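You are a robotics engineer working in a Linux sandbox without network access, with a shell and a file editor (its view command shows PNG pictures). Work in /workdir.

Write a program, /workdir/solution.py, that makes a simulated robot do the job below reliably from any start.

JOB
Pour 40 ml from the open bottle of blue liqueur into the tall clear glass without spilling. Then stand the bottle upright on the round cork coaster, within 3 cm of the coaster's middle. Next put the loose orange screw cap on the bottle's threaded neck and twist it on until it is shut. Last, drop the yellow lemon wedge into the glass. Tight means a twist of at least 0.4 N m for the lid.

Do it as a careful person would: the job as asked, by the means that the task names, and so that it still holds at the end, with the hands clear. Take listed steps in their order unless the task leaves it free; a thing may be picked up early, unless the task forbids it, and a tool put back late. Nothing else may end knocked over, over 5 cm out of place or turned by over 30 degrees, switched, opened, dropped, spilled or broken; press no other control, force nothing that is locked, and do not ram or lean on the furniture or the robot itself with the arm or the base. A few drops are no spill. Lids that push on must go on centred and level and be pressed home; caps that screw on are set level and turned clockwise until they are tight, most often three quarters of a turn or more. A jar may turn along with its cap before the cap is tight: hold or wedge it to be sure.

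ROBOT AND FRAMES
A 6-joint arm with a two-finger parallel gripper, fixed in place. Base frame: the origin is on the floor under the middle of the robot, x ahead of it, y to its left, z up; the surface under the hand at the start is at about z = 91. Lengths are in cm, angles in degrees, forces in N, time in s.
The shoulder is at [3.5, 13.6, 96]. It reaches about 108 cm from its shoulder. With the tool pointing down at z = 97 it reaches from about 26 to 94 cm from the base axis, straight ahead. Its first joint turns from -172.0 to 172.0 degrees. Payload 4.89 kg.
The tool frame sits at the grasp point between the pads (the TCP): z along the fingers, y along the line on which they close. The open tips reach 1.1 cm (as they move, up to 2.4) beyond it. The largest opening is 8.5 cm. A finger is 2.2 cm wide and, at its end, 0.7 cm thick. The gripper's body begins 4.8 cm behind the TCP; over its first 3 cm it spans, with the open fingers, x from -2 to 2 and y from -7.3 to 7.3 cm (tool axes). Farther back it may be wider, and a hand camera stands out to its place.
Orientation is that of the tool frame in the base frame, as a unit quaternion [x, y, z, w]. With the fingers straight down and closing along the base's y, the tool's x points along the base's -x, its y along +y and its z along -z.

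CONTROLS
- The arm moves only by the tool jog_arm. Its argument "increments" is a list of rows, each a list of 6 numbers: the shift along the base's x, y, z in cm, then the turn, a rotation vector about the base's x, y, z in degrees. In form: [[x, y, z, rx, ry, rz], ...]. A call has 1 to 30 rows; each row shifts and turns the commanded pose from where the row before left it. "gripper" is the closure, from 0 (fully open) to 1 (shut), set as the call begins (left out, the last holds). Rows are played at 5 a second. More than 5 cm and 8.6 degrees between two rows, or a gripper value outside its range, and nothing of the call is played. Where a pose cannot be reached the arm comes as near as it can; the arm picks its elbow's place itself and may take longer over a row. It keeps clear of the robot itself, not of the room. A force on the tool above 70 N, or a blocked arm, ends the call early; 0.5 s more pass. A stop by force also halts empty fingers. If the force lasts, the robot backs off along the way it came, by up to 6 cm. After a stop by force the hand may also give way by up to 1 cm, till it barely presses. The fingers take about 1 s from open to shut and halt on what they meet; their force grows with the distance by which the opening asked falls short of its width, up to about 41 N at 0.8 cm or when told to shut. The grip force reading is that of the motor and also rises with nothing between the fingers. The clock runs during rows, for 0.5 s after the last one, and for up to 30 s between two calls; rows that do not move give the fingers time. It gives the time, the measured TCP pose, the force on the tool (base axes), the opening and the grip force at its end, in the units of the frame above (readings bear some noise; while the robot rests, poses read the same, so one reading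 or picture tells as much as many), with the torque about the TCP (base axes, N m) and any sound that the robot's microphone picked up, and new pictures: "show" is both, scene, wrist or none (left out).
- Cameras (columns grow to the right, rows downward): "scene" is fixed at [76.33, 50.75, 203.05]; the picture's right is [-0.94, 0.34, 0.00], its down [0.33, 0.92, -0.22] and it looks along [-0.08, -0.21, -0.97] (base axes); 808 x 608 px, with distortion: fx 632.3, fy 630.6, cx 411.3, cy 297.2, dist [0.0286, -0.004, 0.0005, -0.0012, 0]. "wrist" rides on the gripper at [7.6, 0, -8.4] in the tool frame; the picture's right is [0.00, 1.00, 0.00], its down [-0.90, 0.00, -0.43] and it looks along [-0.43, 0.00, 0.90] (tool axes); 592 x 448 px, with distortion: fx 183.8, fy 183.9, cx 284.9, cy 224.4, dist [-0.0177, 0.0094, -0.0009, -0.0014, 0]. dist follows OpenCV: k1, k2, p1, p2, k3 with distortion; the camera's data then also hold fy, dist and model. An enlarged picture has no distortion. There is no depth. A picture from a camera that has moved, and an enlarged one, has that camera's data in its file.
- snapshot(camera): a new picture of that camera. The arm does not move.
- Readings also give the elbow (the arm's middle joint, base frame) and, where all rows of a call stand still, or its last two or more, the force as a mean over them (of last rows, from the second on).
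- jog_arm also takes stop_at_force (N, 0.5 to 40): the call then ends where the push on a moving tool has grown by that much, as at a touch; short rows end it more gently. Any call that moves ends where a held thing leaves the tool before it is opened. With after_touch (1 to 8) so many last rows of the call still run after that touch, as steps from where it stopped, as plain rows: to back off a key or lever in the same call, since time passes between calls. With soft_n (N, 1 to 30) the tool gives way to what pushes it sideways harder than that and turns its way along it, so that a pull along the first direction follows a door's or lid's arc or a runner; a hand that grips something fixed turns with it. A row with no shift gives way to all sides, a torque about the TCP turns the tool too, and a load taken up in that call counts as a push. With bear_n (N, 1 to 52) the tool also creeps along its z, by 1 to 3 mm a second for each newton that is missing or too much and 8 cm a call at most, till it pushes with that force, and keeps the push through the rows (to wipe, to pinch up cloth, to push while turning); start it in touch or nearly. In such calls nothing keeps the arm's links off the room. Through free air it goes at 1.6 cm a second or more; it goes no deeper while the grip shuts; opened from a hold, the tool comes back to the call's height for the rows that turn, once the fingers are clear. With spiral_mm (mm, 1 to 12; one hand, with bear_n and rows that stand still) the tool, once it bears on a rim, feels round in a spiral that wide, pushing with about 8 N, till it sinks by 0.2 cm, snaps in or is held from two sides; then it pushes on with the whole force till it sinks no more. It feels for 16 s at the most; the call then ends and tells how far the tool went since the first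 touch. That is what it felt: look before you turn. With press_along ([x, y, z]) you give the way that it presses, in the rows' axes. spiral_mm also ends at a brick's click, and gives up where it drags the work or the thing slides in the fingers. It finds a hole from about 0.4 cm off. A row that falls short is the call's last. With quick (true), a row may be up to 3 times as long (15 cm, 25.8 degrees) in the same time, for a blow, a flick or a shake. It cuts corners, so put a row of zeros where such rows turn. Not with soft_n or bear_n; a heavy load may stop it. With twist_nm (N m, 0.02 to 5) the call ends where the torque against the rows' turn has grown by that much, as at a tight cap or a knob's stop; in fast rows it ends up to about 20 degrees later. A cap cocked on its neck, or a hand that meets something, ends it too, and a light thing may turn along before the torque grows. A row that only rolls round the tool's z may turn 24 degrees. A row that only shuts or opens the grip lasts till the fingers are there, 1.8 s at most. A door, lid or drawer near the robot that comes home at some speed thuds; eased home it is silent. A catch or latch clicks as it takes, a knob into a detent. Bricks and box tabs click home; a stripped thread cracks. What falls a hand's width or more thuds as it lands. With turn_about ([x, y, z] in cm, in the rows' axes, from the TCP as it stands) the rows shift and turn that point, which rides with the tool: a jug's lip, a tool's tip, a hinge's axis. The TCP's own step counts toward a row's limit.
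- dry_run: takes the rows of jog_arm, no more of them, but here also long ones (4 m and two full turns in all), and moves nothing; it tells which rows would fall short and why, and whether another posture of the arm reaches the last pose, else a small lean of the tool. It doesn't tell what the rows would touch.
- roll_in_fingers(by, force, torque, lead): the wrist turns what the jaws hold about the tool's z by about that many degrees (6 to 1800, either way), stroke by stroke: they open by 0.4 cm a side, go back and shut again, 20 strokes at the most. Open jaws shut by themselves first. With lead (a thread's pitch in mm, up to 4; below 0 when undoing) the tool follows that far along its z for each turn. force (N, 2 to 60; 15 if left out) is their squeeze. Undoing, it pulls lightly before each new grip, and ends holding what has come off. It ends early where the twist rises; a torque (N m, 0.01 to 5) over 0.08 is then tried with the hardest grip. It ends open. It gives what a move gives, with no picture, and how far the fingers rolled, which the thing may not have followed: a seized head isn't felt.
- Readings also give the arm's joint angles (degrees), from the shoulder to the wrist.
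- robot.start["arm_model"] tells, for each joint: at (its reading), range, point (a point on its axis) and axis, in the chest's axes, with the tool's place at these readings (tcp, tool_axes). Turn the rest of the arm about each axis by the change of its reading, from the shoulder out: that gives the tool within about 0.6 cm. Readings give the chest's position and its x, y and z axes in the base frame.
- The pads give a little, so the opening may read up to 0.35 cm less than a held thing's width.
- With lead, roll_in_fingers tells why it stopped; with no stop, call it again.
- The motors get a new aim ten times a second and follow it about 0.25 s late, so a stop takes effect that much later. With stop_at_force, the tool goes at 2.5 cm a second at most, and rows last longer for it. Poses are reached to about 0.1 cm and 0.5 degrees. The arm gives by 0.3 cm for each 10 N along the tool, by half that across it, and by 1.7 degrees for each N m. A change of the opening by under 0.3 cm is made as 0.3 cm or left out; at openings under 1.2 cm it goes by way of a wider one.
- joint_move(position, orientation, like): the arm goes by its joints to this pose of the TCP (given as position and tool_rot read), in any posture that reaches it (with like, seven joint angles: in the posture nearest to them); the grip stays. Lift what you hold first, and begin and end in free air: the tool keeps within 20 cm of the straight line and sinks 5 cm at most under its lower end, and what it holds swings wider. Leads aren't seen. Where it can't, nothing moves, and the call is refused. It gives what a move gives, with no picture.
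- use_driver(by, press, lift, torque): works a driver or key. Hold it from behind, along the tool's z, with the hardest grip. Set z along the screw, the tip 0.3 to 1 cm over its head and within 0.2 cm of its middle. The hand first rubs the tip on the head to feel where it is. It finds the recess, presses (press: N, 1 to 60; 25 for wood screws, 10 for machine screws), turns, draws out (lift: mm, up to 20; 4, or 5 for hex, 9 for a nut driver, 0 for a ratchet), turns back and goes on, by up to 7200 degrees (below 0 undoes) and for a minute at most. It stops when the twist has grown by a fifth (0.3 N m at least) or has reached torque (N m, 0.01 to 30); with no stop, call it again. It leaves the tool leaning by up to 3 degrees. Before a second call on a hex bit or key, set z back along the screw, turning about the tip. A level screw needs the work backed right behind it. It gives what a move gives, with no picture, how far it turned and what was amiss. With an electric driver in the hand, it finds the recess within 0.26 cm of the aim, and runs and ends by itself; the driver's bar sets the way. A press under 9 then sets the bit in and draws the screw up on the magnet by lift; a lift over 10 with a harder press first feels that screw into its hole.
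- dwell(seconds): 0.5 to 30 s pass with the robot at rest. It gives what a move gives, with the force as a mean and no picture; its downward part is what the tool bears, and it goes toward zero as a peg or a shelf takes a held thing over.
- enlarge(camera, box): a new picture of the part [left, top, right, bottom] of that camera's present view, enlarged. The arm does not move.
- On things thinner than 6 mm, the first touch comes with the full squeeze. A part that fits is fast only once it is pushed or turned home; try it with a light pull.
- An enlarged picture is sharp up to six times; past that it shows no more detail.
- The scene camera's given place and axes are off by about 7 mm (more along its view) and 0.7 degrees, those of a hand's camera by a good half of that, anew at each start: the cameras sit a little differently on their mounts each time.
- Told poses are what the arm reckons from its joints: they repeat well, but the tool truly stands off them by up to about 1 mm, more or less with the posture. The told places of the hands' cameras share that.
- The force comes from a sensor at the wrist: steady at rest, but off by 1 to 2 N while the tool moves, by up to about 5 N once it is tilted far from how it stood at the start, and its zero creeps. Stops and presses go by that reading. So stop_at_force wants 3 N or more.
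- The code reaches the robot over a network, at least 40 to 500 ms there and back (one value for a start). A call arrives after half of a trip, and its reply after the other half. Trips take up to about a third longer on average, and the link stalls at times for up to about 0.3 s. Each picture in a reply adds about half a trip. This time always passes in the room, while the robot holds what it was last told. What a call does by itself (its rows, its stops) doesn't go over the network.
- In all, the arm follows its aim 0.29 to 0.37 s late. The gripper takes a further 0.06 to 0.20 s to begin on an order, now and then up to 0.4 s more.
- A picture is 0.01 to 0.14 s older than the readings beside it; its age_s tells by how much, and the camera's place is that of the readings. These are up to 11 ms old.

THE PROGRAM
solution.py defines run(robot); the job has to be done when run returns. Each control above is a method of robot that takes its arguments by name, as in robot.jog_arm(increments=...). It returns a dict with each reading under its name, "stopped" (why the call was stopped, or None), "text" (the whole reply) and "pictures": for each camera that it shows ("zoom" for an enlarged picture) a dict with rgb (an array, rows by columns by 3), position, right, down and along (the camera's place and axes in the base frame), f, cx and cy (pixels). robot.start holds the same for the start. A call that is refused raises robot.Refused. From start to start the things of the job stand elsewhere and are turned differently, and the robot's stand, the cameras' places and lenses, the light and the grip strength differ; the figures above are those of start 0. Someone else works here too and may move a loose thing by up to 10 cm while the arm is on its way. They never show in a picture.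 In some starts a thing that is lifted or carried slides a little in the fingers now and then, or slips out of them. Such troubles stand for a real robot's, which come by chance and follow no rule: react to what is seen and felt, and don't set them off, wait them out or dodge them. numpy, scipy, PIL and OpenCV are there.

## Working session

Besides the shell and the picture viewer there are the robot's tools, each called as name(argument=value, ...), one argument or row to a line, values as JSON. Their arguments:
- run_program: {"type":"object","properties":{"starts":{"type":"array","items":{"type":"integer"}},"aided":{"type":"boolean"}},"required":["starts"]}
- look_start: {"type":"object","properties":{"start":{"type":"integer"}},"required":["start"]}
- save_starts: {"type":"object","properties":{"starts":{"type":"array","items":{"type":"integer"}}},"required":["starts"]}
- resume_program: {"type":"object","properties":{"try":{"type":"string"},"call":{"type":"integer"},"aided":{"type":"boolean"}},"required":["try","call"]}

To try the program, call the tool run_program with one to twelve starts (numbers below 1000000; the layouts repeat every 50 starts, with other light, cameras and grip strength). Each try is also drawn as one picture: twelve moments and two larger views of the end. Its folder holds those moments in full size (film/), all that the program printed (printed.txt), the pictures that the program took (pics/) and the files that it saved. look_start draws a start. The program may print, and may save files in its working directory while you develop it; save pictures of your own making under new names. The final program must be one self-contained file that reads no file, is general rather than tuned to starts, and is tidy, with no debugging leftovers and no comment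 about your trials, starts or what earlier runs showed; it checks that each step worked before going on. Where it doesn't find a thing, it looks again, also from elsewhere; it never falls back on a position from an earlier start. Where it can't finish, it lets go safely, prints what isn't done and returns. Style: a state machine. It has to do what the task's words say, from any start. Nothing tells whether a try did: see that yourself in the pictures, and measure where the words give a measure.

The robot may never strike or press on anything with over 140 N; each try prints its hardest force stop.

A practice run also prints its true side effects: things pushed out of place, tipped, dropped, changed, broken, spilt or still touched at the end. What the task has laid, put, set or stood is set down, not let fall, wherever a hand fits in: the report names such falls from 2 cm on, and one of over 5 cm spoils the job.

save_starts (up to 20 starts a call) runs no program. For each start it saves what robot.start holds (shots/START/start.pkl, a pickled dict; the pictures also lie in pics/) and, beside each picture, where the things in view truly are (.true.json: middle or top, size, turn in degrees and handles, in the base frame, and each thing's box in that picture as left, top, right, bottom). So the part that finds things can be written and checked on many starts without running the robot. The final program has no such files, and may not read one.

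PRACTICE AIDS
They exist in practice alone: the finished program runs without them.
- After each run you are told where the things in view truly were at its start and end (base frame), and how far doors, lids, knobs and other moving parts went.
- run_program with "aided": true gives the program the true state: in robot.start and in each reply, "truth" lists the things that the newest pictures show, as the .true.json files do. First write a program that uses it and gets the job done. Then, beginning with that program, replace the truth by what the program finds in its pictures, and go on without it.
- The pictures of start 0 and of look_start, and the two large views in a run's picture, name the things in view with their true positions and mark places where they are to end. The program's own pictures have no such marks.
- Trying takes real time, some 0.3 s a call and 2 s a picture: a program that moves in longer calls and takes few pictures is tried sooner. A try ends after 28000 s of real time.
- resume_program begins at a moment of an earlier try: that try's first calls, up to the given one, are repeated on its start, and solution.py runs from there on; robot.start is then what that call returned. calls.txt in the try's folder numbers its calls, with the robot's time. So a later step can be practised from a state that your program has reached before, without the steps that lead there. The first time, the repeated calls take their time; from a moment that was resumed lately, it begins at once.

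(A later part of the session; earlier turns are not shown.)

```bash
cd /workdir; cat dev/src/a_head.py dev/src/b_room.py
```

```text
"""Pour a measure of liqueur, stand and cap the bottle, and garnish the glass.

The fixed camera finds the things and notices when they are moved. The hand camera, calibrated on
the coaster, gives the places that the fingers go to, and the level in the glass. Lengths are in cm,
angles in degrees, forces in N, torques in N m and volumes in ml.
"""
import copy
import itertools
from collections import Counter

import cv2
import numpy as np
from numpy.linalg import norm
from scipy.ndimage import maximum_filter1d
from scipy.optimize import least_squares
from scipy.spatial.transform import Rotation, Slerp

# The job.
MEASURE = 40.0
TIGHT = 0.4

# The things.
COUNTER = 91.0
COASTER_RADIUS, COASTER_HEIGHT = 5.0, 0.6
BOTTLE_RADIUS, BOTTLE_HEIGHT = 3.7, 29.8
MOUTH_RADIUS = 1.27
COLLAR_RADIUS, COLLAR_FOOT, COLLAR_TOP = 1.73, 27.15, 27.5
CAP_RADIUS, CAP_HEIGHT = 1.75, 2.4
CAPPED_HEIGHT = 30.1
RIM_RADIUS, GLASS_HEIGHT = 3.05, 15.0
BORE_RADIUS, GLASS_FLOOR, MENISCUS = 2.85, 1.2, 0.08
FILM = 3.5  # the volume that just covers the glass's floor
WEDGE_LENGTH, WEDGE_WIDTH, WEDGE_HEIGHT = 4.8, 2.1, 1.8

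# The liqueur runs at FLOW * (degrees past the tilt that brings it to the lip) ** 1.5 ml a second.
FLOW, ML_PER_DEGREE = 3.6, 46.0

# The arm and its hand.
BASE = np.array([6.0, 0.0, 96.0])
STAND = [(6.0, 0.0, 8.0, 12.0), (-7.5, -22.0, 8.5, 150.0)]  # its foot and the mast behind it: x, y, radius, height
UPPER_ARM, FOREARM, WRIST_SIDE, WRIST_OUT, HAND = 42.5, 39.2, 13.4, 10.0, 24.2
JOINT_RANGE = np.array([[-167, -92, 4, -63, -166, -172], [167, 109, 161, 270, 166, 172]])
OPEN, FINGER_TIP, FINGER_HALF_WIDTH, PALM = 8.5, 2.35, 1.1, 4.8
# The posture of the wrist is the sign of the fifth joint; a SIDEWAYS hand takes the one with the wrist on top.
OVERHAND, FLIPPED, SIDEWAYS = 1, -1, 0
PALM_REACH, PALM_PUSH = 77.5, 60.0  # how far out the palm lies flat on the bottle's cap, and how hard it presses
BOTTLE_GRIPS = (12.0, 0), (16.3, 0), (16.3, 12), (16.3, 22)  # height above the foot, pitch of the fingers

X, Y, UP = np.eye(3)
STILL = [0.0] * 6


class Trouble(Exception):
    """A step could not be carried through."""


# ---------------------------------------------------------------- geometry

def turn(axis, degrees):
    return Rotation.from_rotvec(np.asarray(axis) * degrees, degrees=True).as_matrix()


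def turn_between(first, second):
    """Rotation vector that takes the first axes to the second."""
    return Rotation.from_matrix(second @ np.swapaxes(first, -1, -2)).as_rotvec(degrees=True)


def heading(azimuth):
    return turn(UP, azimuth) @ X


def azimuth_of(vector):
    return np.degrees(np.arctan2(vector[1], vector[0]))


def at(spot, height):
    """The point that high above the counter at a spot."""
    return np.array([spot[0], spot[1], COUNTER + height])


def downward(azimuth, lean=0.0):
    """Fingers down with the camera towards the azimuth; a lean swings the fingers that way."""
    return turn(UP, azimuth) @ turn(Y, -lean) @ np.diag([1.0, -1.0, -1.0])


def level(azimuth):
    """Fingers level and pointing along the azimuth, with the camera on top."""
    return downward(azimuth, 90)


def skeleton(joints):
    """Tool place, tool axes and the points along the arm, for one or many sets of joint angles."""
    swing, shoulder, bend, pitch, yaw, roll = np.radians(np.moveaxis(joints, -1, 0))[..., None]
    ahead = np.cos(swing) * X + np.sin(swing) * Y
    left = np.cross(UP, ahead)

    def tilted(angle):
        return np.sin(angle) * ahead + np.cos(angle) * UP

    elbow = BASE + UPPER_ARM * tilted(shoulder)
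    first = elbow + FOREARM * tilted(shoulder + bend)
    second = first + WRIST_SIDE * left
    back, out = tilted(shoulder + bend - pitch), tilted(shoulder + bend - pitch + np.pi / 2)
    third = second + WRIST_OUT * out
    z, across = np.cos(yaw) * left - np.sin(yaw) * back, np.sin(yaw) * left + np.cos(yaw) * back
    x = np.sin(roll) * across - np.cos(roll) * out
    points = BASE + WRIST_SIDE * left, elbow + WRIST_SIDE * left, elbow, first, second, third
    return third + HAND * z, np.stack([x, np.cross(z, x), z], -1), np.stack(points, -2)


def joints_for(place, axes, posture):
    """Joint angles that reach a pose with the elbow up, or None."""
    wrist = place - HAND * axes[:, 2] - BASE
    if norm(wrist[:2]) < WRIST_SIDE + 3:
        return None
    swing = azimuth_of(wrist) - np.degrees(np.arcsin(WRIST_SIDE / norm(wrist[:2])))
    plane = turn(UP, swing)
    wrist, z = wrist @ plane, axes[:, 2] @ plane
    posture = posture or (FLIPPED if z[0] > 0 else OVERHAND)
    tilt = np.arctan2(-posture * z[0], -posture * z[2])
    out, up = wrist[0] - WRIST_OUT * np.cos(tilt), wrist[2] + WRIST_OUT * np.sin(tilt)
    stretch = (out ** 2 + up ** 2 - UPPER_ARM ** 2 - FOREARM ** 2) / (2 * UPPER_ARM * FOREARM)
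    if abs(stretch) > 1:
        return None
    bend = np.arccos(stretch)
    shoulder = np.arctan2(out, up) - np.arctan2(FOREARM * np.sin(bend), UPPER_ARM + FOREARM * stretch)
    yaw = posture * np.arccos(np.clip(z[1], -1, 1))
    joints = np.r_[swing, np.degrees([shoulder, bend, shoulder + bend - tilt, yaw]), 0.0]
    joints[3] = (joints[3] + 76) % 360 - 76
    joints[5] = azimuth_of(axes[:, 0] @ skeleton(joints)[1])
    return joints if (joints > JOINT_RANGE[0]).all() and (joints < JOINT_RANGE[1]).all() else None


def raised(joints, height, pull):
    """The same turn of the wrist, with the tool at least that high and drawn in by `pull`."""
    place, _, points = skeleton(joints)
    out, _, up = (points[3] - BASE) @ turn(UP, joints[0])
    reach = UPPER_ARM + FOREARM - 1.5
    up = min(up + max(height - place[2], 0), reach - 10)
    out = min(max(out - pull, min(out, 30)), np.sqrt(reach ** 2 - up ** 2))
    stretch = (out ** 2 + up ** 2 - UPPER_ARM ** 2 - FOREARM ** 2) / (2 * UPPER_ARM * FOREARM)
    bend = np.arccos(np.clip(stretch, -1, 1))
    shoulder = np.arctan2(out, up) - np.arctan2(FOREARM * np.sin(bend), UPPER_ARM + FOREARM * stretch)
    shoulder, bend = np.degrees([shoulder, bend])
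    pitch = joints[3] + shoulder + bend - joints[1] - joints[2]
    return np.array([joints[0], shoulder, bend, pitch, joints[4], joints[5]])


def between(corners, step):
    """Joint angles along straight legs through the corners, at most `step` apart."""
    legs = [np.linspace(a, b, int(abs(b - a).max() / step) + 2)[1:] for a, b in zip(corners, corners[1:])]
    return np.vstack([corners[0], *legs])


# ---------------------------------------------------------------- room and planning

def hand_balls(gap, load):
    """Balls (x, y, z, radius) in the tool frame round the hand, with those of the load that it holds."""
    half, tip = gap / 2, np.interp(gap, [3.4, 5, 7.3, OPEN], [FINGER_TIP, 2.15, 1.55, 1.1])
    finger = [(half + 0.3, tip - 1.1, 1.1), (half + 0.6, -1.3, 1.4), (half + 1.2, -3.6, 1.9),
              (4.2 + 0.3 * half, -6.3, 2.1), (3.8, -9.0, 2.6)]
    balls = [(0, side * y, z, radius) for y, z, radius in finger for side in (-1, 1)]
    balls += [(0, 0, -7.6, 2.7), (0, 0, -11.5, 4.3), (0, 0, -15.5, 4.5), (0, 0, -20, 4.8), (0, 0, -26.7, 5.5),
              (8.2, 0, -10, 3.3)]
    return np.array([*balls, *load])


ARM_BALLS = [  # the point of the skeleton, the share of the way from it to the next, and the radius
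    *[(0, share, 6.5) for share in (0.2, 0.4, 0.6, 0.8, 1.0)], (1, -0.15, 7.0), (2, 0, 6.5),
    *[(2, share, 5.3) for share in (0.17, 0.33, 0.5, 0.67, 0.83)],
    *[(3, share, 5.5) for share in (-0.19, 0.15, 0.55)], *[(4, share, 5.5) for share in (-0.25, 0.3, 1.0)]]
ARM_SHARES = np.array([np.eye(6)[point] * (1 - share) + np.eye(6)[point + 1] * share for point, share, _ in ARM_BALLS])
ARM_RADII = np.array(ARM_BALLS)[:, 2]
BIG_LINKS = 11  # the first so many balls lie where the hand could swing into its own arm
SMALL_LOAD = ((-1, 0, 1.2, 1.3), (1, 0, 1.2, 1.3))

POSTS = {  # upright cylinders (radius, height) round each thing
    "bottle": [(4.3, 20.0), (3.2, 22.5), (2.4, 31.0)],
    "glass": [(3.7, GLASS_HEIGHT)],
    "coaster": [(COASTER_RADIUS, COASTER_HEIGHT)],
    "cap": [(CAP_RADIUS, CAP_HEIGHT)],
    "lemon": [(WEDGE_LENGTH / 2, WEDGE_HEIGHT)],
    "lime": [(WEDGE_LENGTH / 2, WEDGE_HEIGHT)],
}


class Room:
    """Where the things stand, and which moves keep clear of them.

    Walls run along the counter's edges, so the rectangle in those directions round everything that
    has stood in the room is free of them. Moves are chosen to stay inside it.
    """

    def __init__(self, eye):
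        self.eye = eye
        self.spots = {}
        self.edges = np.eye(2)
        self.filled = [(*BASE[:2], 25.0)]

    def put(self, name, spot):
        self.spots[name] = np.array(spot[:2], float)
        self.filled.append((*spot[:2], POSTS[name][0][0] + 1.5))

    def free(self, spot, but):
        """The distance from a spot to the nearest thing but one."""
        return min(norm(spot - other) - POSTS[name][0][0] for name, other in self.spots.items() if name != but)

    def balls(self, joints, gap, load):
        place, axes, points = skeleton(np.atleast_2d(joints))
        hand = hand_balls(gap, load)
        centres = place[:, None] + hand[:, :3] @ np.swapaxes(axes, 1, 2)
        return np.concatenate([ARM_SHARES @ points, centres], 1), np.r_[ARM_RADII, hand[:, 3]]

    def note_arm(self, joints, gap):
        centres, radii = self.balls(joints, gap, ())
        self.filled += [(x, y, radius) for (x, y, _), radius in zip(centres[0], radii)]

    def clearance(self, joints, gap, load=(), handled=()):
        """For each set of joint angles: the least gap to a thing, and the reach past the free rectangle."""
        centres, radii = self.balls(joints, gap, load)
        posts = np.array(STAND + [(*spot, *post) for name, spot in self.spots.items() if name not in handled
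                                  for post in POSTS[name]])
        beside = norm(centres[:, :, None, :2] - posts[:, :2], axis=-1) - posts[:, 2]
        above = centres[:, :, None, 2] - COUNTER - posts[:, 3]
        gaps = np.where((beside > 0) & (above > 0), np.hypot(beside, above), np.maximum(beside, above))
        gaps[:, :BIG_LINKS, 0] = np.inf
        gaps = np.minimum(gaps.min(-1), centres[..., 2] - COUNTER) - radii
        own = norm(centres[:, len(ARM_RADII):, None] - centres[:, None, :BIG_LINKS], axis=-1)
        own -= radii[len(ARM_RADII):, None] + radii[:BIG_LINKS]

        filled = np.array(self.filled)
        inside, ours = filled[:, :2] @ self.edges, centres[..., :2] @ self.edges
        low, high = (inside - filled[:, 2:]).min(0), (inside + filled[:, 2:]).max(0)
        past = np.maximum(low - ours, ours - high).max(-1) + radii
        return np.minimum(gaps.min(1), own.min((1, 2))), past.max(1).clip(0)

    def hidden(self, joints, gap, load, point, radius):
        """How deeply the arm stands in the fixed camera's view of a disc."""
        centres, radii = self.balls(joints, gap, load)
        sight = (self.eye - point) / norm(self.eye - point)
        along = np.maximum((centres - point) @ sight, 0)
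        return max(0.0, (radii + radius - norm(centres - point - along[..., None] * sight, axis=-1)).max())

    def cost(self, poses, posture, gap, load=(), handled=(), margin=2.5):
        """How awkward a run of poses is: infinite if one is out of reach or touches something."""
        joints = []
        for pose in poses:
            joints.append(joints_for(*pose, posture))
            if joints[-1] is None:
                return np.inf
        joints = np.array(joints)
        gaps, past = self.clearance(joints, gap, load, handled)
        if gaps.min() < -0.3 or abs(np.diff(joints, axis=0)).max(initial=0) > 100 or np.ptp(np.sign(joints[:, 4])):
            return np.inf
        wrist_in_line = np.maximum(abs(abs(joints[:, 4]) - 90) - 55, 0).max()
        stretched = np.maximum(abs(joints[:, 2] - 85) - 62, 0).max()
        return 3 * np.maximum(margin - gaps, 0).mean() ** 2 + 2 * past.max() + 0.4 * wrist_in_line + 0.3 * stretched

    def aside(self, joints, gap, load, point, radius):
        """Joint angles, not far from these, that leave the fixed camera's view of a disc free."""
        def options():
            for swing, height, pull in itertools.product(range(-60, 61, 10), (40, 50), (0, 15, 30, 45)):
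                goal = raised(joints + swing * np.eye(6)[0], COUNTER + height, pull)
                if (goal > JOINT_RANGE[0]).all() and (goal < JOINT_RANGE[1]).all():
                    gaps, past = self.clearance(goal, gap, load)
                    yield 5 * max(4 - gaps[0], 0) + 2 * past[0] + self.hidden(goal, gap, load, point, radius) \
                        + norm(goal - joints) / 40, goal
        return cheapest(options(), "no place to stand aside")

    def route(self, start, goal, gap, load, upright):
        """Corners of a path in joint space that keeps clear of everything, and the load upright if asked."""
        margin = np.minimum(self.clearance(np.array([start, goal]), gap, load)[0] - 0.2, 3.5)
        ends, (first, _), _ = skeleton(np.array([start, goal]))

        def cost(path):
            joints = between(path, 2.5)
            if (joints < JOINT_RANGE[0] - 3).any() or (joints > JOINT_RANGE[1] + 3).any():
                return np.inf
            gaps, past = self.clearance(joints, gap, load)
            place, axes, _ = skeleton(joints)
            tilt = upright * np.degrees(np.arccos(np.clip(axes[:, 2] @ first[2], -1, 1))).max()
            wanted = np.minimum(margin + 0.25 * norm(place[:, None] - ends, axis=-1), 3.5).min(1)
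            if tilt > 30 or (gaps < np.minimum(wanted, 1.0) - 0.5).any():
                return np.inf
            return norm(np.diff(place, axis=0), axis=1).sum() / 10 + len(joints) / 20 + tilt / 10 \
                + 8 * np.maximum(wanted - gaps, 0).max() + 2 * past.max()

        return cheapest(((cost(path), path) for path in paths_between(start, goal)), "no clear way for the arm")


def paths_between(start, goal):
    """Ways between two sets of joint angles: direct, or raised and drawn in."""
    yield [start, goal]
    for height, pull in itertools.product(COUNTER + np.array([8, 16, 24, 32, 38, 46, 54]), (0, 12, 25)):
        up, over = raised(start, height, pull), raised(goal, height, pull)
        yield from ([start, up, goal], [start, over, goal], [start, up, over, goal])
        for middle in ((up + over) / 2, np.r_[up[:3], over[3] + sum(up[1:3] - over[1:3]), over[4:]],
                       np.r_[over[:3], up[3] + sum(over[1:3] - up[1:3]), up[4:]]):
            yield [start, raised(start, height, 0), middle, raised(goal, height, 0), goal]


def cheapest(options, trouble):
    cost, choice = min(options, key=lambda option: option[0], default=(np.inf, None))
    if not np.isfinite(cost):
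        raise Trouble(trouble)
    return choice


def azimuths(spot):
    """Directions for a level hand at a spot, with a small cost for turning away from the robot's own."""
    return [(abs(off) / 60, azimuth_of(spot - BASE[:2]) + off) for off in range(-96, 113, 8)]


def plan_overview(room, spot):
    """A pose from which the hand camera looks down on a part of the counter."""
    def options():
        outward = azimuth_of(spot - BASE[:2])
        for height, lean in itertools.product((26, 38), (0, 20, 40)):
            axes = downward(outward + 180, -lean)
            pose = at(spot, height) - height * np.tan(np.radians(lean + 10)) * heading(outward), axes
            yield room.cost([pose], OVERHAND, OPEN, margin=6) + lean / 10 + height / 10, pose
    return cheapest(options(), "no place to look from")


def plan_calibration(room):
    """Two heights over the coaster, and at each two turns of the hand half a circle apart."""
    def options():
        spot = room.spots["coaster"]
        inward = np.r_[BASE[:2] - spot, 0] / norm(BASE[:2] - spot)
        for azimuth, (low, high), shift in itertools.product(
                azimuth_of(inward) + np.arange(-15, 166, 30), ((7, 21), (11, 24), (18, 33)), range(0, 360, 60)):
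            aside = heading(shift)
            places = at(spot, high) + 6 * aside + 0.2 * high * inward, at(spot, low) + 0.2 * low * (aside + inward)
            poses = [(place, downward(azimuth - roll)) for roll in range(0, 181, 30) for place in places]
            yield room.cost(poses, OVERHAND, OPEN, margin=5) + low / 3, (places, azimuth)
    return cheapest(options(), "no room to look at the coaster")


class Grip:
    """How the hand holds the bottle: so high above its foot, with the fingers pitched down so far.

    The bottle's own axes have their origin at the grip, x towards the mouth and y the same as the tool's.
    """

    def __init__(self, height, pitch):
        self.height, self.pitch = height, pitch

    def tool(self, axes):
        """The tool's axes for the given axes of the bottle."""
        return axes @ turn(Y, -self.pitch)

    def load(self):
        balls = [(x, 0, 0, 3.9) for x in (3.9, 7, 10, 13, 16, 18.5)] + [(x, 0, 0, 1.8) for x in (24, 26.2, 28.4)]
        balls += [(1, y, z, 1.2) for y, z in ((2.8, 0), (-2.8, 0), (0, 2.8), (0, -2.8))]
        return [(*turn(Y, self.pitch) @ (x - self.height, y, z), radius) for x, y, z, radius in balls]

    def pose(self, spot, azimuth, base, short=0.0):
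        """The hand at a bottle whose foot is `base` above the counter, or so far short of it."""
        return at(spot, base + self.height) - short * heading(azimuth), self.tool(level(azimuth))

    def approach(self, spot, azimuth, base):
        """The poses from which the hand camera sees the collar, short of the bottle, and round it."""
        return [self.pose(spot, azimuth, base + 29 - self.height, 7.5), self.pose(spot, azimuth, base, 7.5),
                self.pose(spot, azimuth, base)]


def hold_options(room, spot, base, grip):
    """Costs and azimuths for the hand round a bottle at a spot."""
    for extra, azimuth in azimuths(spot):
        lifted = [grip.pose(spot, azimuth, base + rise) for rise in (3, 6)]
        yield extra + room.cost(grip.approach(spot, azimuth, base), SIDEWAYS, OPEN, (), ["bottle"]) \
            + room.cost(lifted, SIDEWAYS, 7.3, grip.load(), ["bottle"]), azimuth


def plan_bottle_grip(room, base):
    """The grip and the azimuth to take the bottle with, such that it can also be stood on the coaster."""
    def options():
        for rank, (height, pitch) in enumerate(BOTTLE_GRIPS):
            grip = Grip(height, pitch)
            taking, azimuth = min(hold_options(room, room.spots["bottle"], base, grip))
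            standing, _ = min(hold_options(room, room.spots["coaster"], COASTER_HEIGHT, grip))
            yield 2.5 * rank + taking + min(standing, 1000), (grip, azimuth)
    return cheapest(options(), "no way to have the hand round the bottle")


class Pour:
    """Poses that tip the held bottle sideways over the glass; it begins to run at about the tilt `flowing`."""

    BACK = 16.0

    def __init__(self, glass, grip, azimuth, side, flowing):
        self.glass, self.grip, self.azimuth, self.side, self.flowing = glass, grip, azimuth, side, flowing

    def axes(self, tilt):
        return level(self.azimuth) @ turn(UP, self.side * tilt)

    def pose(self, tilt, back=0.0):
        """The pose at a tilt, drawn so far back from the glass."""
        lip = (BOTTLE_HEIGHT - self.grip.height) * X + self.side * MOUTH_RADIUS * Y
        target = at(self.glass, GLASS_HEIGHT + 2.0) - 0.6 * self.side * level(self.azimuth)[:, 1]
        place = target - self.axes(max(tilt, self.flowing)) @ lip - back * heading(self.azimuth)
        lowest = self.grip.height * np.cos(np.radians(tilt)) + BOTTLE_RADIUS * np.sin(np.radians(tilt))
        place[2] = max(place[2], COUNTER + lowest + 4.0)
        return place, self.grip.tool(self.axes(tilt))

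    def ready(self, back=0.0):
        """Tipped, but well short of running. Drawn back by BACK, the hand camera sees the level."""
        return self.pose(self.flowing - 22, back)


def plan_pour(room, grip, flowing):
    def options():
        glass = room.spots["glass"]
        for (extra, azimuth), side in itertools.product(azimuths(glass), (1, -1)):
            pour = Pour(glass, grip, azimuth, side, flowing)
            poses = [pour.pose(0, Pour.BACK), pour.pose(30, Pour.BACK), pour.ready(Pour.BACK),
                     pour.ready(Pour.BACK / 2), pour.ready(), pour.pose(flowing + 5)]
            cost = room.cost(poses, SIDEWAYS, 7.3, grip.load(), ["glass"])
            if np.isfinite(cost):
                joints = joints_for(*poses[4], SIDEWAYS)
                yield extra + cost + room.hidden(joints, 7.3, (), at(glass, GLASS_HEIGHT + 2), 4.0), pour
    return cheapest(options(), "no way to tip the bottle over the glass")


def outflow(past, seconds):
    """The volume that runs out of the bottle in that time when it is tilted so far past the lip."""
    past = np.maximum(past, 1e-6)
    return ML_PER_DEGREE * (past - (past ** -0.5 + FLOW * seconds / (2 * ML_PER_DEGREE)) ** -2)


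def fit_brim(doses, guess):
    """The tilt at which the unpoured liqueur reached the lip, from doses (tilt, seconds, volume before, after)."""
    brims = guess + np.arange(-3, 8, 0.02)
    misfit = 0.2 * (brims - guess) ** 2
    for tilt, seconds, before, after in doses:
        expected, got = outflow(tilt - brims - before / ML_PER_DEGREE, seconds), after - before
        misfit = 0.75 * misfit + ((expected - got) / (1 + 0.05 * (expected + abs(got)))) ** 2
    return brims[misfit.argmin()]


def palm_pose(spot, azimuth, above=0.0):
    """The open hand with its palm on the cap of the bottle that stands on the coaster."""
    return at(spot, COASTER_HEIGHT + CAPPED_HEIGHT - PALM + above), downward(azimuth)


def plan_palm(room):
    """The azimuth that leaves most room to turn clockwise, and the hand's joint angles clear above the cap."""
    def options():
        spot = room.spots["bottle"]
        across = heading(azimuth_of(spot - BASE[:2]) - 90)
        for azimuth, lean in itertools.product(range(0, 360, 10), (0, 10, 20, 30)):
            place, axes = palm_pose(spot, azimuth, 7.5)
            low = joints_for(*palm_pose(spot, azimuth, 0.6), OVERHAND)
            high = joints_for(place, turn(across, lean) @ axes, OVERHAND)
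            if low is not None and high is not None and high[2] > 12 and abs(high[5] - low[5]) < 30:
                yield low[5] + 3 * lean, (azimuth, high)
    return cheapest(options(), "the palm does not reach the cap")


def plan_drawing(room):
    """Poses for the fingertips behind the coaster, before and after they draw it within the palm's reach."""
    def options():
        spot = room.spots["coaster"]
        inward = azimuth_of(BASE[:2] - spot)
        for way, length, back in itertools.product(inward + np.arange(-45, 46, 15), np.arange(1.2, 15, 0.8), (0, 180)):
            spare = PALM_REACH - norm(spot + length * heading(way)[:2] - BASE[:2])
            if spare > 0.3:
                poses = [(at(spot, FINGER_TIP + 0.1) + shift * heading(way), downward(way + back))
                         for shift in (-6.6, length - 5.7)]
                crowding = max(COASTER_RADIUS + 1 - room.free(spot + length * heading(way)[:2], "coaster"), 0)
                yield room.cost(poses, OVERHAND, 4.0, (), ["coaster"]) + 5 * crowding + max(1.5 - spare, 0) \
                    + length / 5 + 20 * (length > 4.5), poses
    return cheapest(options(), "no way to draw the coaster nearer")


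def plan_screwing(room, lean):
    """For fingers that lean so on the cap: the cost, the azimuth to begin at and how far one stroke turns."""
    spot = room.spots["bottle"]
    grip = at(spot, COASTER_HEIGHT + BOTTLE_HEIGHT + 1.0)
    options = [(np.inf, 0, 0)]
    for azimuth in azimuth_of(BASE[:2] - spot) + np.arange(-40, 181, 10):
        cost = room.cost([(grip + 3.5 * UP, downward(azimuth, lean))], OVERHAND, 3.5, SMALL_LOAD, ["bottle"])
        stroke = 0
        while stroke < 320 and np.isfinite(cost):
            poses = [(grip, downward(azimuth - angle, lean)) for angle in (stroke, stroke + 20)]
            if room.cost(poses, OVERHAND, 5.0, (), ["bottle"]) > cost + 12:
                break
            stroke += 20
        if stroke >= 60:
            options.append((cost + abs(lean) / 2 + (320 - stroke) / 25, azimuth, stroke))
    return min(options)


def pinch_poses(spot, axes, gap, floor):
    """A pose from which the hand camera sees a low thing, and the pinch with the pads' lowest corner at `floor`."""
    corner = FINGER_TIP * -axes[2, 2] + FINGER_HALF_WIDTH * abs(axes[2, 0]) + (gap / 2 + 0.7) * abs(axes[2, 1])
    place = at(spot, 0) - (FINGER_TIP - 0.9) * axes[:, 2]
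    place[2] = COUNTER + floor + corner
    return [(place + 2.5 * UP - 3.5 * axes[:, 2], axes), (place, axes)]


def plan_cap_grip(room):
    """The posture, azimuth and lean of a grip on the cap with which it can also be screwed on."""
    def options():
        spot = room.spots["cap"]
        for lean in (0, -10, 10, -20, 20, -30, 30):
            screwing = plan_screwing(room, lean)[0]
            for off, posture in itertools.product(range(-160, 161, 20), (OVERHAND, FLIPPED)):
                azimuth = azimuth_of(BASE[:2] - spot) + off
                poses = pinch_poses(spot, downward(azimuth, lean), 5.5, 0.5)
                yield screwing + room.cost(poses, posture, 5.5, (), ["cap"]) + abs(off) / 200 - posture, \
                    (posture, azimuth, lean)
    return cheapest(options(), "no way to take the cap")


def lemon_grips(room, lengthwise, failed=()):
    """Costs, with the posture and axes, of pinches across the wedge; those like a failed one cost more."""
    for posture, skew, back, lean, bank in itertools.product(
            (OVERHAND, FLIPPED), (0, -12, 12, -24, 24), (0, 180), range(-56, 57, 7), (0, -7, 7)):
        axes = downward(lengthwise + back + skew, lean) @ turn(X, bank)
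        yield room.cost(pinch_poses(room.spots["lemon"], axes, 4.5, 0.2), posture, 4.5, (), ["lemon"]) \
            + (skew / 6) ** 2 + max(lean / 8, -lean / 5) + abs(bank) - posture \
            + sum(4 * (norm(turn_between(axes, other)) < 10) for other in failed), (posture, axes)


def with_bottle_stood(room):
    later = copy.copy(room)
    later.spots = {**room.spots, "bottle": room.spots["coaster"]}
    return later


def bottle_would_block_lemon(room, lengthwise):
    now, later = (min(cost for cost, _ in lemon_grips(stage, lengthwise)) for stage in (room, with_bottle_stood(room)))
    return later > max(12, now + 1)


def plan_laying(room, held):
    """A free spot among the things for the wedge, and joint angles that lay it as the axes `held` took it."""
    later, inside = with_bottle_stood(room), np.array(list(room.spots.values())) @ room.edges
    spots = np.array(list(itertools.product(*np.linspace(inside.min(0), inside.max(0), 9).T))) @ room.edges.T

    def options():
        for spot, angle in itertools.product(spots, range(-180, 180, 30)):
            poses = pinch_poses(spot, turn(UP, angle) @ held, 4.5, 0.2)
            again = pinch_poses(spot, downward(azimuth_of(poses[1][1][:, 1]) + 90), 4.5, 0.2)
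            yield room.cost(poses, OVERHAND, 4.5) + later.cost(again, OVERHAND, 4.5, margin=5) + abs(angle) / 180 \
                + 3 * max(8 - room.free(spot, "lemon"), 0), (spot, joints_for(*poses[1], OVERHAND))
    return cheapest(options(), "no place to lay the wedge")


def plan_drop(room, middle, lengthwise):
    """A pose that holds the wedge over the glass, end down if it can; the wedge is given in the tool frame."""
    def options():
        glass = room.spots["glass"]
        for posture, off, lean in itertools.product((OVERHAND, FLIPPED), range(-170, 181, 10), range(-80, 81, 10)):
            axes = downward(azimuth_of(glass - BASE[:2]) + off, lean)
            slope = np.degrees(np.arcsin(min(abs(axes[2] @ lengthwise), 1)))
            place = at(glass, GLASS_HEIGHT + 1.8 + slope / 90) - axes @ middle
            yield room.cost([(place, axes), (place + 5 * UP, axes)], posture, 4.5) \
                + max(70 - slope, 0) / 5 + abs(lean) / 40 - posture, (posture, place, axes)
    return cheapest(options(), "no way to hold the wedge over the glass")
```

```bash
cd /workdir; cat dev/src/c_vision.py dev/src/d_robot.py
```

```text
# ---------------------------------------------------------------- pictures

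class View:
    """A picture with its camera; `mount` (shift, turn) corrects the camera's told pose."""

    def __init__(self, picture, mount):
        self.rgb = picture["rgb"].astype(np.float32)
        self.told_place = np.array(picture["position"], float)
        self.told_axes = np.column_stack([picture[axis] for axis in ("right", "down", "along")])
        self.focal = np.array([picture["f"], picture.get("fy") or picture["f"]])
        self.middle = np.array([picture["cx"], picture["cy"]])
        self.size = np.array(self.rgb.shape[1::-1])
        self.lens = np.zeros(5) if picture.get("dist") is None else np.array(picture["dist"], float)
        self.place, self.axes = self.mounted(mount)

    def mounted(self, mount):
        return self.told_place + self.told_axes @ mount[:3], self.told_axes @ turn(mount[3:], 1)

    def rays(self, points):
        """The points in the camera's own axes."""
        return (np.asarray(points, float) - self.place) @ self.axes

    def landing(self, rays, heights, mount):
        """Where rays would meet their heights if the camera were mounted otherwise."""
        place, axes = self.mounted(mount)
        rays = rays @ axes.T
        return place[:2] + rays[..., :2] * ((heights - place[2]) / rays[..., 2])[..., None]

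    def pixels(self, points):
        rays = self.rays(points)
        x, y = np.moveaxis(rays[..., :2] / np.maximum(rays[..., 2:], 0.01), -1, 0).clip(-2, 2)
        k1, k2, p1, p2, k3 = self.lens
        r2 = x * x + y * y
        gain = 1 + r2 * (k1 + r2 * (k2 + r2 * k3))
        return self.middle + self.focal * np.stack([x * gain + 2 * p1 * x * y + p2 * (r2 + 2 * x * x),
                                                    y * gain + 2 * p2 * x * y + p1 * (r2 + 2 * y * y)], -1)

    def shows(self, points):
        pixels = self.pixels(points)
        return ((pixels >= 0) & (pixels <= self.size - 1)).all(-1)

    def colours(self, grid):
        """The picture resampled at a grid of points in space."""
        pixels = self.pixels(grid).astype(np.float32)
        pitch = np.median(norm(np.diff(pixels, axis=1), axis=-1))
        source = blur(self.rgb, min(0.45 * pitch, 6)) if pitch > 1.5 else self.rgb
        return cv2.remap(source, pixels, None, cv2.INTER_LINEAR, borderMode=cv2.BORDER_REPLICATE)


def level_grid(spot, half, step, height):
    span = np.arange(-half, half + step / 2, step)
    x, y = np.meshgrid(spot[0] + span, spot[1] + span)
    return np.dstack([x, y, np.full_like(x, COUNTER + height)])


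def blur(image, sigma):
    return cv2.GaussianBlur(image, (0, 0), sigma)


def lightness(colours):
    return np.log(colours.mean(-1) + 15)


def tints(colours):
    """Red against blue, and green against red, each as a share of the brightness."""
    red, green, blue = np.moveaxis(colours, -1, 0)
    total = red + green + blue + 40
    return (red - blue) / total, (green - red) / total


def shifted(image, right, down):
    move = np.float32([[1, 0, right], [0, 1, down]])
    return cv2.warpAffine(image, move, image.shape[::-1], flags=cv2.INTER_LINEAR | cv2.WARP_INVERSE_MAP,
                          borderMode=cv2.BORDER_REPLICATE)


def ring_score(image, radius, width, full, count):
    """For each pixel, how much of the circle round it is a thin ridge `full` high (0 to 1)."""
    score = np.zeros_like(image)
    for angle in np.arange(count) * 2 * np.pi / count:
        c, s = np.cos(angle), np.sin(angle)
        ridge = image - np.maximum(shifted(image, width * c, width * s), shifted(image, -width * c, -width * s))
        score += shifted(np.clip(ridge / full, 0, 1), radius * c, radius * s)
    return score / count


def summit(grid, score, least):
    """The middle of the highest peak of a score, or None if it is too low."""
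    top = grid[np.unravel_index(score.argmax(), score.shape)]
    weights = np.maximum(score - 0.8 * score.max(), 0) * (norm(grid - top, axis=-1) < 0.6)
    return np.tensordot(weights, grid[..., :2], 2) / weights.sum() if score.max() >= least else None


def find_bottle(view, spot, half, base=0.0):
    """A dark mouth over an orange collar over blue liquid."""
    step = 0.16 if half > 8 else 0.08
    grid = level_grid(spot, half, step, base + BOTTLE_HEIGHT)
    mouth = ring_score(-blur(lightness(view.colours(grid)), 0.06 / step), MOUTH_RADIUS / step, 0.4 / step, 0.1, 16)
    warm = tints(view.colours(grid - (BOTTLE_HEIGHT - COLLAR_TOP + 0.2) * UP))[0]
    collar = ring_score(blur(warm, 0.11 / step), 1.6 / step, 0.7 / step, 0.05, 16)
    warm = tints(view.colours(grid - 16 * UP))[0]
    blue = blur(np.clip((cv2.blur(warm, (int(20 / step),) * 2) - warm) / 0.05, 0, 1), 1.5 / step)
    return summit(grid, np.cbrt(mouth * collar * blue) * view.shows(grid), 0.5)


def find_glass(view, spot, half, empty):
    """A thin dark ring at the height of the rim; an empty glass is hardly darker than the counter."""
    step = 0.14 if half > 8 else 0.07
    grid = level_grid(spot, half + RIM_RADIUS + 1, step, GLASS_HEIGHT)
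    light = blur(lightness(view.colours(grid)), 0.09 / step)
    score = ring_score(-light, RIM_RADIUS / step, 0.45 / step, 0.06, 28) * view.shows(grid)
    score *= abs(grid[..., :2] - spot).max(-1) <= half
    if empty:
        shade = cv2.blur(light, (int(12 / step),) * 2) - blur(light, 1.2 / step)
        score *= np.clip(1.8 - shade / 0.15, 0, 1)
    return summit(grid, score, 0.52)


def find_low_things(view, spot, half, height, covered):
    """Coaster, cap and wedges by colour and size: {name: (spot, azimuth of its length)}.

    What lies behind the upright cylinders (spot, radius, height) in `covered` is left out.
    """
    step = 0.2 if half > 8 else 0.08
    grid = level_grid(spot, half, step, height)
    warm, leaf = (tint - np.median(tint) for tint in tints(view.colours(grid)))
    yellow = blur(warm + leaf / 2, 0.12 / step) * view.shows(grid)
    rays = grid - view.place
    for axis, radius, tall in covered:
        share = ((axis - view.place[:2]) * rays[..., :2]).sum(-1) / (rays[..., :2] ** 2 + 1e-6).sum(-1)
        top = max((COUNTER + tall - view.place[2]) / rays[0, 0, 2], 0)
        nearest = view.place[:2] + share.clip(top, 1)[..., None] * rays[..., :2]
        yellow[norm(nearest - axis, axis=-1) < radius] = 0
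    count, labels, stats, _ = cv2.connectedComponentsWithStats((yellow > 0.05).astype(np.uint8))
    found = {}
    for label in range(1, count):
        if stats[label, cv2.CC_STAT_AREA] * step ** 2 < 3:
            continue
        blob = labels == label
        strength = np.percentile(yellow[blob], 80)
        blob &= yellow > strength / 2
        points = grid[blob][:, :2]
        spreads, directions = np.linalg.eigh(np.cov(points.T))
        width, length = 4 * np.sqrt(np.maximum(spreads, 0))
        hue = np.median(leaf[blob] / np.maximum(warm[blob], 0.01))
        misfits = {
            "coaster": [(width - 9.7) / 1.5, (length - 9.8) / 1.2, (hue + 0.45) / 0.25],
            "cap": [(width - 3.35) / 0.7, (length - 3.9) / 1.4, (hue + 0.45) / 0.25],
            "lemon": [(width - 2.1) / 0.9, (length - 4.7) / 1.2, (hue + 0.17) / 0.2],
            "lime": [(width - 2.2) / 1.0, (length - 4.5) / 1.2, (hue - 0.45) / 0.35],
        }
        name = min(misfits, key=lambda key: norm(misfits[key]))
        misfit = norm(misfits[name]) + max(0.09 - strength, 0) * 40
        rank = misfit + norm(points.mean(0) - spot) / half
        if misfit < 1.5 and rank < found.get(name, [np.inf])[0]:
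            found[name] = rank, points.mean(0), azimuth_of(directions[:, 1])
    return {name: (spot, lengthwise) for name, (_, spot, lengthwise) in found.items()}


def counter_edges(view, spots):
    """The two directions of the counter's edges, from the straight lines round the things."""
    grid = level_grid(np.mean(spots, 0), 55, 0.3, 0)
    light = blur(lightness(view.colours(grid)), 1.0)
    slope = cv2.Scharr(light, cv2.CV_32F, 1, 0) + 1j * cv2.Scharr(light, cv2.CV_32F, 0, 1)
    weights = np.minimum(abs(slope), 1.0) ** 2 * cv2.erode(view.shows(grid).astype(np.uint8), np.ones((9, 9)))
    angles = np.degrees(np.angle(slope)) % 90
    votes = np.bincount(np.round(angles).astype(int).ravel() % 90, weights.ravel(), 90)
    return turn(UP, np.argmax(sum(np.roll(votes, k) for k in range(-2, 3))))[:2, :2]


def outline(view, spot, radius, foot, top, reach):
    """Points on the outline of an upright orange cylinder, each at the height of the edge that forms it."""
    angles = np.radians(np.arange(0, 360, 4))
    outward = np.column_stack([np.cos(angles), np.sin(angles), 0 * angles])
    rim = at(spot, 0) + radius * outward
    facing = ((view.place - rim) * outward).sum(1) > 0
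    rim[:, 2] += np.where(facing, foot, top)
    offsets = np.linspace(-reach, reach, 61)
    scans = rim[:, None] + offsets[:, None] * outward[:, None]
    colours = cv2.GaussianBlur(view.colours(scans), (0, 1), 1.2)
    warm = tints(colours)[0]
    drop = warm[:, :-6] - warm[:, 6:]
    rows = np.arange(len(angles))
    near = abs(np.arange(drop.shape[1]) - drop.argmax(1)[:, None]) <= 4
    weights = np.maximum(drop, 0) * near + 1e-9
    edge = (weights * offsets[3:-3]).sum(1) / weights.sum(1)
    good = (drop[rows, drop.argmax(1)] > 0.035) & view.shows(scans).all(1)
    return (rim + edge[:, None] * outward)[good]


def fit_round(view, spot, radius, foot, top, reaches):
    """The axis of an upright orange cylinder near a spot and the points of its outline; None if it isn't there."""
    for reach in reaches:
        points = outline(view, spot, radius, foot, top, reach)
        if len(points) < 20:
            return None, points
        fit = least_squares(lambda centre: norm(points[:, :2] - centre, axis=1) - radius, spot, loss="cauchy",
                            f_scale=reach / 8)
        spot = fit.x
    return spot if (abs(fit.fun) < reach / 4).sum() >= 22 else None, points


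def find_collar(view, middle, axes, shifts):
    """The one among the shifts that lays a ring, square to axes[:, 0], on the bottle's orange collar; or None."""
    warm = blur(tints(view.rgb)[0], 1.0)
    angles = np.radians(np.arange(0, 360, 10))
    ring = np.column_stack([0 * angles, np.cos(angles), np.sin(angles)]) @ axes.T
    points = middle + shifts.reshape(-1, 1, 3) + (COLLAR_RADIUS - 0.13) * ring
    width = int(0.8 * view.focal[0] / norm(middle - view.place)) | 1
    thin = cv2.morphologyEx(warm, cv2.MORPH_TOPHAT, cv2.getStructuringElement(cv2.MORPH_ELLIPSE, (width, width)))
    score = cv2.remap(np.clip(thin / 0.15, 0, 1), view.pixels(points).astype(np.float32), None, cv2.INTER_LINEAR).mean(1)
    weights = np.maximum(score - 0.92 * score.max(), 0)
    return weights @ shifts.reshape(-1, 3) / weights.sum() if score.max() > 0.5 else None


def find_neck(view, spot, base):
    """The axis of the standing bottle, to a millimetre, from a close-up of its collar; or None."""
    shifts = level_grid((0, 0), 3.0, 0.1, -COUNTER)
    shift = find_collar(view, at(spot, base + (COLLAR_FOOT + COLLAR_TOP) / 2), level(0), shifts)
    if shift is None:
        return None
    return fit_round(view, spot + shift[:2], COLLAR_RADIUS, base + COLLAR_FOOT, base + COLLAR_TOP, (0.4, 0.3))[0]


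def gauge(view, spot):
    """The volume in the glass, from the blue that begins at its floor and ends at the edges of the surface."""
    heights = np.arange(0.2, 5.6, 0.02)

    def rises(side):
        wall = np.array([heading(azimuth_of(side * (view.place[:2] - spot)) + off) for off in range(-35, 36)])
        logs = np.log(blur(view.colours(at(spot, 0) + BORE_RADIUS * wall + heights[:, None, None] * UP), 1.0) + 8)
        rise = np.pad(np.median(logs[8:] - logs[:-8], 1), ((4, 4), (0, 0)))
        return rise[:, 2] - rise[:, 0], rise.mean(1)

    (blue, light), (far_blue, _) = rises(1), rises(-1)
    floor = np.clip(blue, 0, 0.12) * (abs(heights - GLASS_FLOOR) < 0.6)
    far = maximum_filter1d(np.clip(-far_blue, 0, 0.2), 9)
    surface = far + np.clip(-light, 0, 0.2)
    scores = (floor[:, None] + surface) * (heights > heights[:, None] + 0.1)
    low, high = np.unravel_index(scores.argmax(), scores.shape)
    dbg("gauge %.2f %.2f floor %.3f far %.3f light %.3f" % (heights[low], heights[high], floor[low], far[high], light[high]))
    if far[high] < 0.03:
        return FILM if floor.max() > 0.04 else 0.0
    return max(np.pi * BORE_RADIUS ** 2 * (heights[high] - heights[low] - MENISCUS), FILM)


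def holds_wedge(view, spot):
    """Whether a yellow patch lies in the blue at the bottom of the glass."""
    grid = level_grid(spot, 6, 0.08, 2.8)
    yellow = blur(sum(tint - np.median(tint) for tint in tints(view.colours(grid))), 5)
    dbg("yellow", yellow[norm(grid[..., :2] - spot, axis=-1) < 2.6].max())
    return yellow[norm(grid[..., :2] - spot, axis=-1) < 2.6].max() > 0.025


def edge_misses(view, foot):
    """How far the near and the far edge of the held cap's outline stand out from where they should be."""
    points = outline(view, foot[:2], CAP_RADIUS, foot[2] - COUNTER, foot[2] - COUNTER + CAP_HEIGHT, 0.7)
    outward, toward = (points - foot)[:, :2], (view.place - foot)[:2]
    facing = outward @ toward / norm(outward, axis=1) / norm(toward)
    arcs = [norm(outward[side * facing > 0.75], axis=1) - CAP_RADIUS for side in (1, -1)]
    return np.array([np.median(arc) if len(arc) > 5 else np.inf for arc in arcs])


# ---------------------------------------------------------------- arm and cameras

class Arm:
    """The robot's moves, and its newest readings."""

    def __init__(self, robot):
        self.robot = robot
        self.note(robot.start)

    def note(self, reply):
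        self.time, self.stopped, self.gap = reply["time"], bool(reply["stopped"]), reply["finger_gap"]
        self.place = np.array(reply["position"], float)
        self.axes = Rotation.from_quat(reply["tool_rot"]).as_matrix()
        self.joints = np.delete(np.array(reply["joint angles"], float), 2)
        self.force = np.array(reply.get("mean force", reply["ft_force"]), float)
        self.torque = np.array(reply["wrist_torque"], float)

    def jog(self, rows, **options):
        self.note(self.robot.jog_arm(increments=np.asarray(rows, float).tolist(), **options))

    def rest(self, seconds):
        self.note(self.robot.dwell(seconds=seconds))

    def open_to(self, gap):
        self.jog([STILL] * 3, gripper=float(1 - gap / OPEN))

    def glide(self, places, axes, speed, **options):
        """Pass through poses, easing in and out, at `speed` cm a row; an unasked stop is trouble."""
        places = np.vstack([self.place, places])
        turns = Rotation.from_matrix([self.axes, *axes])
        angles = np.degrees((turns[1:] * turns[:-1].inv()).magnitude())
        marks = np.r_[0, np.cumsum(np.maximum(norm(np.diff(places, axis=0), axis=1), angles / 1.75) / speed + 1e-6)]
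        ends = np.linspace(0, marks[-1], int(marks[-1] / 26) + 2)
        for first, last in zip(ends, ends[1:]):
            count = int(last - first) + 4
            pace = np.minimum(np.minimum(np.arange(count) + 1, count - np.arange(count)), 4)
            stops = np.minimum(first + (last - first) * np.cumsum(pace) / pace.sum(), marks[-1])
            way = np.column_stack([np.interp(stops, marks, column) for column in places.T])
            turning = np.array([self.axes, *Slerp(marks, turns)(stops).as_matrix()])
            self.jog(np.hstack([np.diff(way, axis=0, prepend=[self.place]), turn_between(turning[:-1], turning[1:])]),
                     **options)
            if self.stopped and options:
                return
            if self.stopped or norm(self.place - way[-1]) > 1.5:
                raise Trouble("the arm was held up")

    def line(self, place, axes=None, speed=3.0, **options):
        self.glide([place], [self.axes if axes is None else axes], speed, **options)

    def settle(self, place, axes):
        """Go straight to a pose and take out what is left of the miss."""
        self.line(place, axes)
        if norm(place - self.place) > 0.08 or norm(turn_between(self.axes, axes)) > 0.4:
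            self.line(place, axes)

    def unload(self):
        """Take back what the arm has given under a push from below."""
        for _ in range(3):
            if self.force[2] > 4:
                self.jog([[0, 0, self.force[2] * 0.05 / 5, 0, 0, 0]] * 5)

    def touch(self, shift, force, speed=0.4):
        """Move until something is touched; tells whether it was."""
        self.line(self.place + shift, speed=speed, stop_at_force=force)
        return self.stopped

    def follow(self, corners, speed):
        """Follow a path in joint space. Where the wrist changes its posture, the joints are driven directly."""
        path = between(corners, 2.0)
        while len(path):
            posture = np.sign(self.joints[4])
            across = np.flatnonzero(path[:, 4] * posture < 0)
            if not len(across):
                return self.glide(*skeleton(path)[:2], speed)
            plain = np.flatnonzero(abs(path[:, 4]) > 12)
            before, after = plain[plain < across[0]].max(initial=0), plain[plain >= across[0]].min(initial=len(path) - 1)
            self.glide(*skeleton(path[:before + 1])[:2], speed)
            place, axes, _ = skeleton(path[after])
            self.note(self.robot.joint_move(position=place.tolist(),
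                                            orientation=Rotation.from_matrix(axes).as_quat().tolist(),
                                            like=np.insert(path[after], 2, 0).tolist()))
            if self.stopped or abs(self.joints - path[after]).max() > 10:
                raise Trouble("the wrist did not change its posture")
            path = path[after + 1:]


class Camera:
    """One of the two cameras, with the correction of its mount."""

    def __init__(self, arm, name):
        self.arm, self.name, self.mount = arm, name, np.zeros(6)
        self.first = View(arm.robot.start["pictures"][name], self.mount)
        self.first_tool = arm.place, arm.axes

    def snapshot(self):
        return View(self.arm.robot.snapshot(camera=self.name)["pictures"][self.name], self.mount)

    def close_up(self, point, radius):
        """An enlarged picture round a point."""
        if self.name == "wrist":
            point = self.first_tool[0] + self.first_tool[1] @ ((point - self.arm.place) @ self.arm.axes)
        ball = self.first.pixels(point + radius * np.vstack([np.eye(3), -np.eye(3)]))
        size = self.first.size
        half = size * np.clip((np.ptp(ball, axis=0) / size).max() * 0.55, 1 / 12, 1 / 2)
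        middle = np.clip(self.first.pixels(point), half, size - half)
        box = np.r_[middle - half, middle + half].round().tolist()
        return View(self.arm.robot.enlarge(camera=self.name, box=box)["pictures"]["zoom"], self.mount)


def fit_hand_mount(sightings, spot):
    """The mount that brings the coaster's outlines, seen in pairs from opposite sides, onto one circle a pair."""
    def misses(values):
        mount, centres = values[:6], values[6:].reshape(-1, 2)
        errors = [mount / (0.3, 0.3, 0.7, 0.35, 0.35, 0.35), (centres[0] - centres[1]) / 0.05]
        for view, points, pair in sightings:
            landed = view.landing(view.rays(points), points[:, 2], mount)
            errors.append((norm(landed - centres[pair], axis=1) - COASTER_RADIUS) / 0.05)
        return np.concatenate(errors)

    fit = least_squares(misses, np.r_[np.zeros(6), spot, spot], loss="soft_l1")
    return fit.x[:6], fit.x[6:8], 0.05 * np.median(abs(fit.fun))


def fit_scene_mount(view, seen, true):
    """The least correction of the fixed camera's mount that puts a point where it truly is."""
    def misses(mount):
        return np.r_[mount / np.repeat([0.7, 0.7], 3), (view.landing(view.rays(seen), seen[2], mount) - true) / 0.05]
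    return least_squares(misses, np.zeros(6)).x
```

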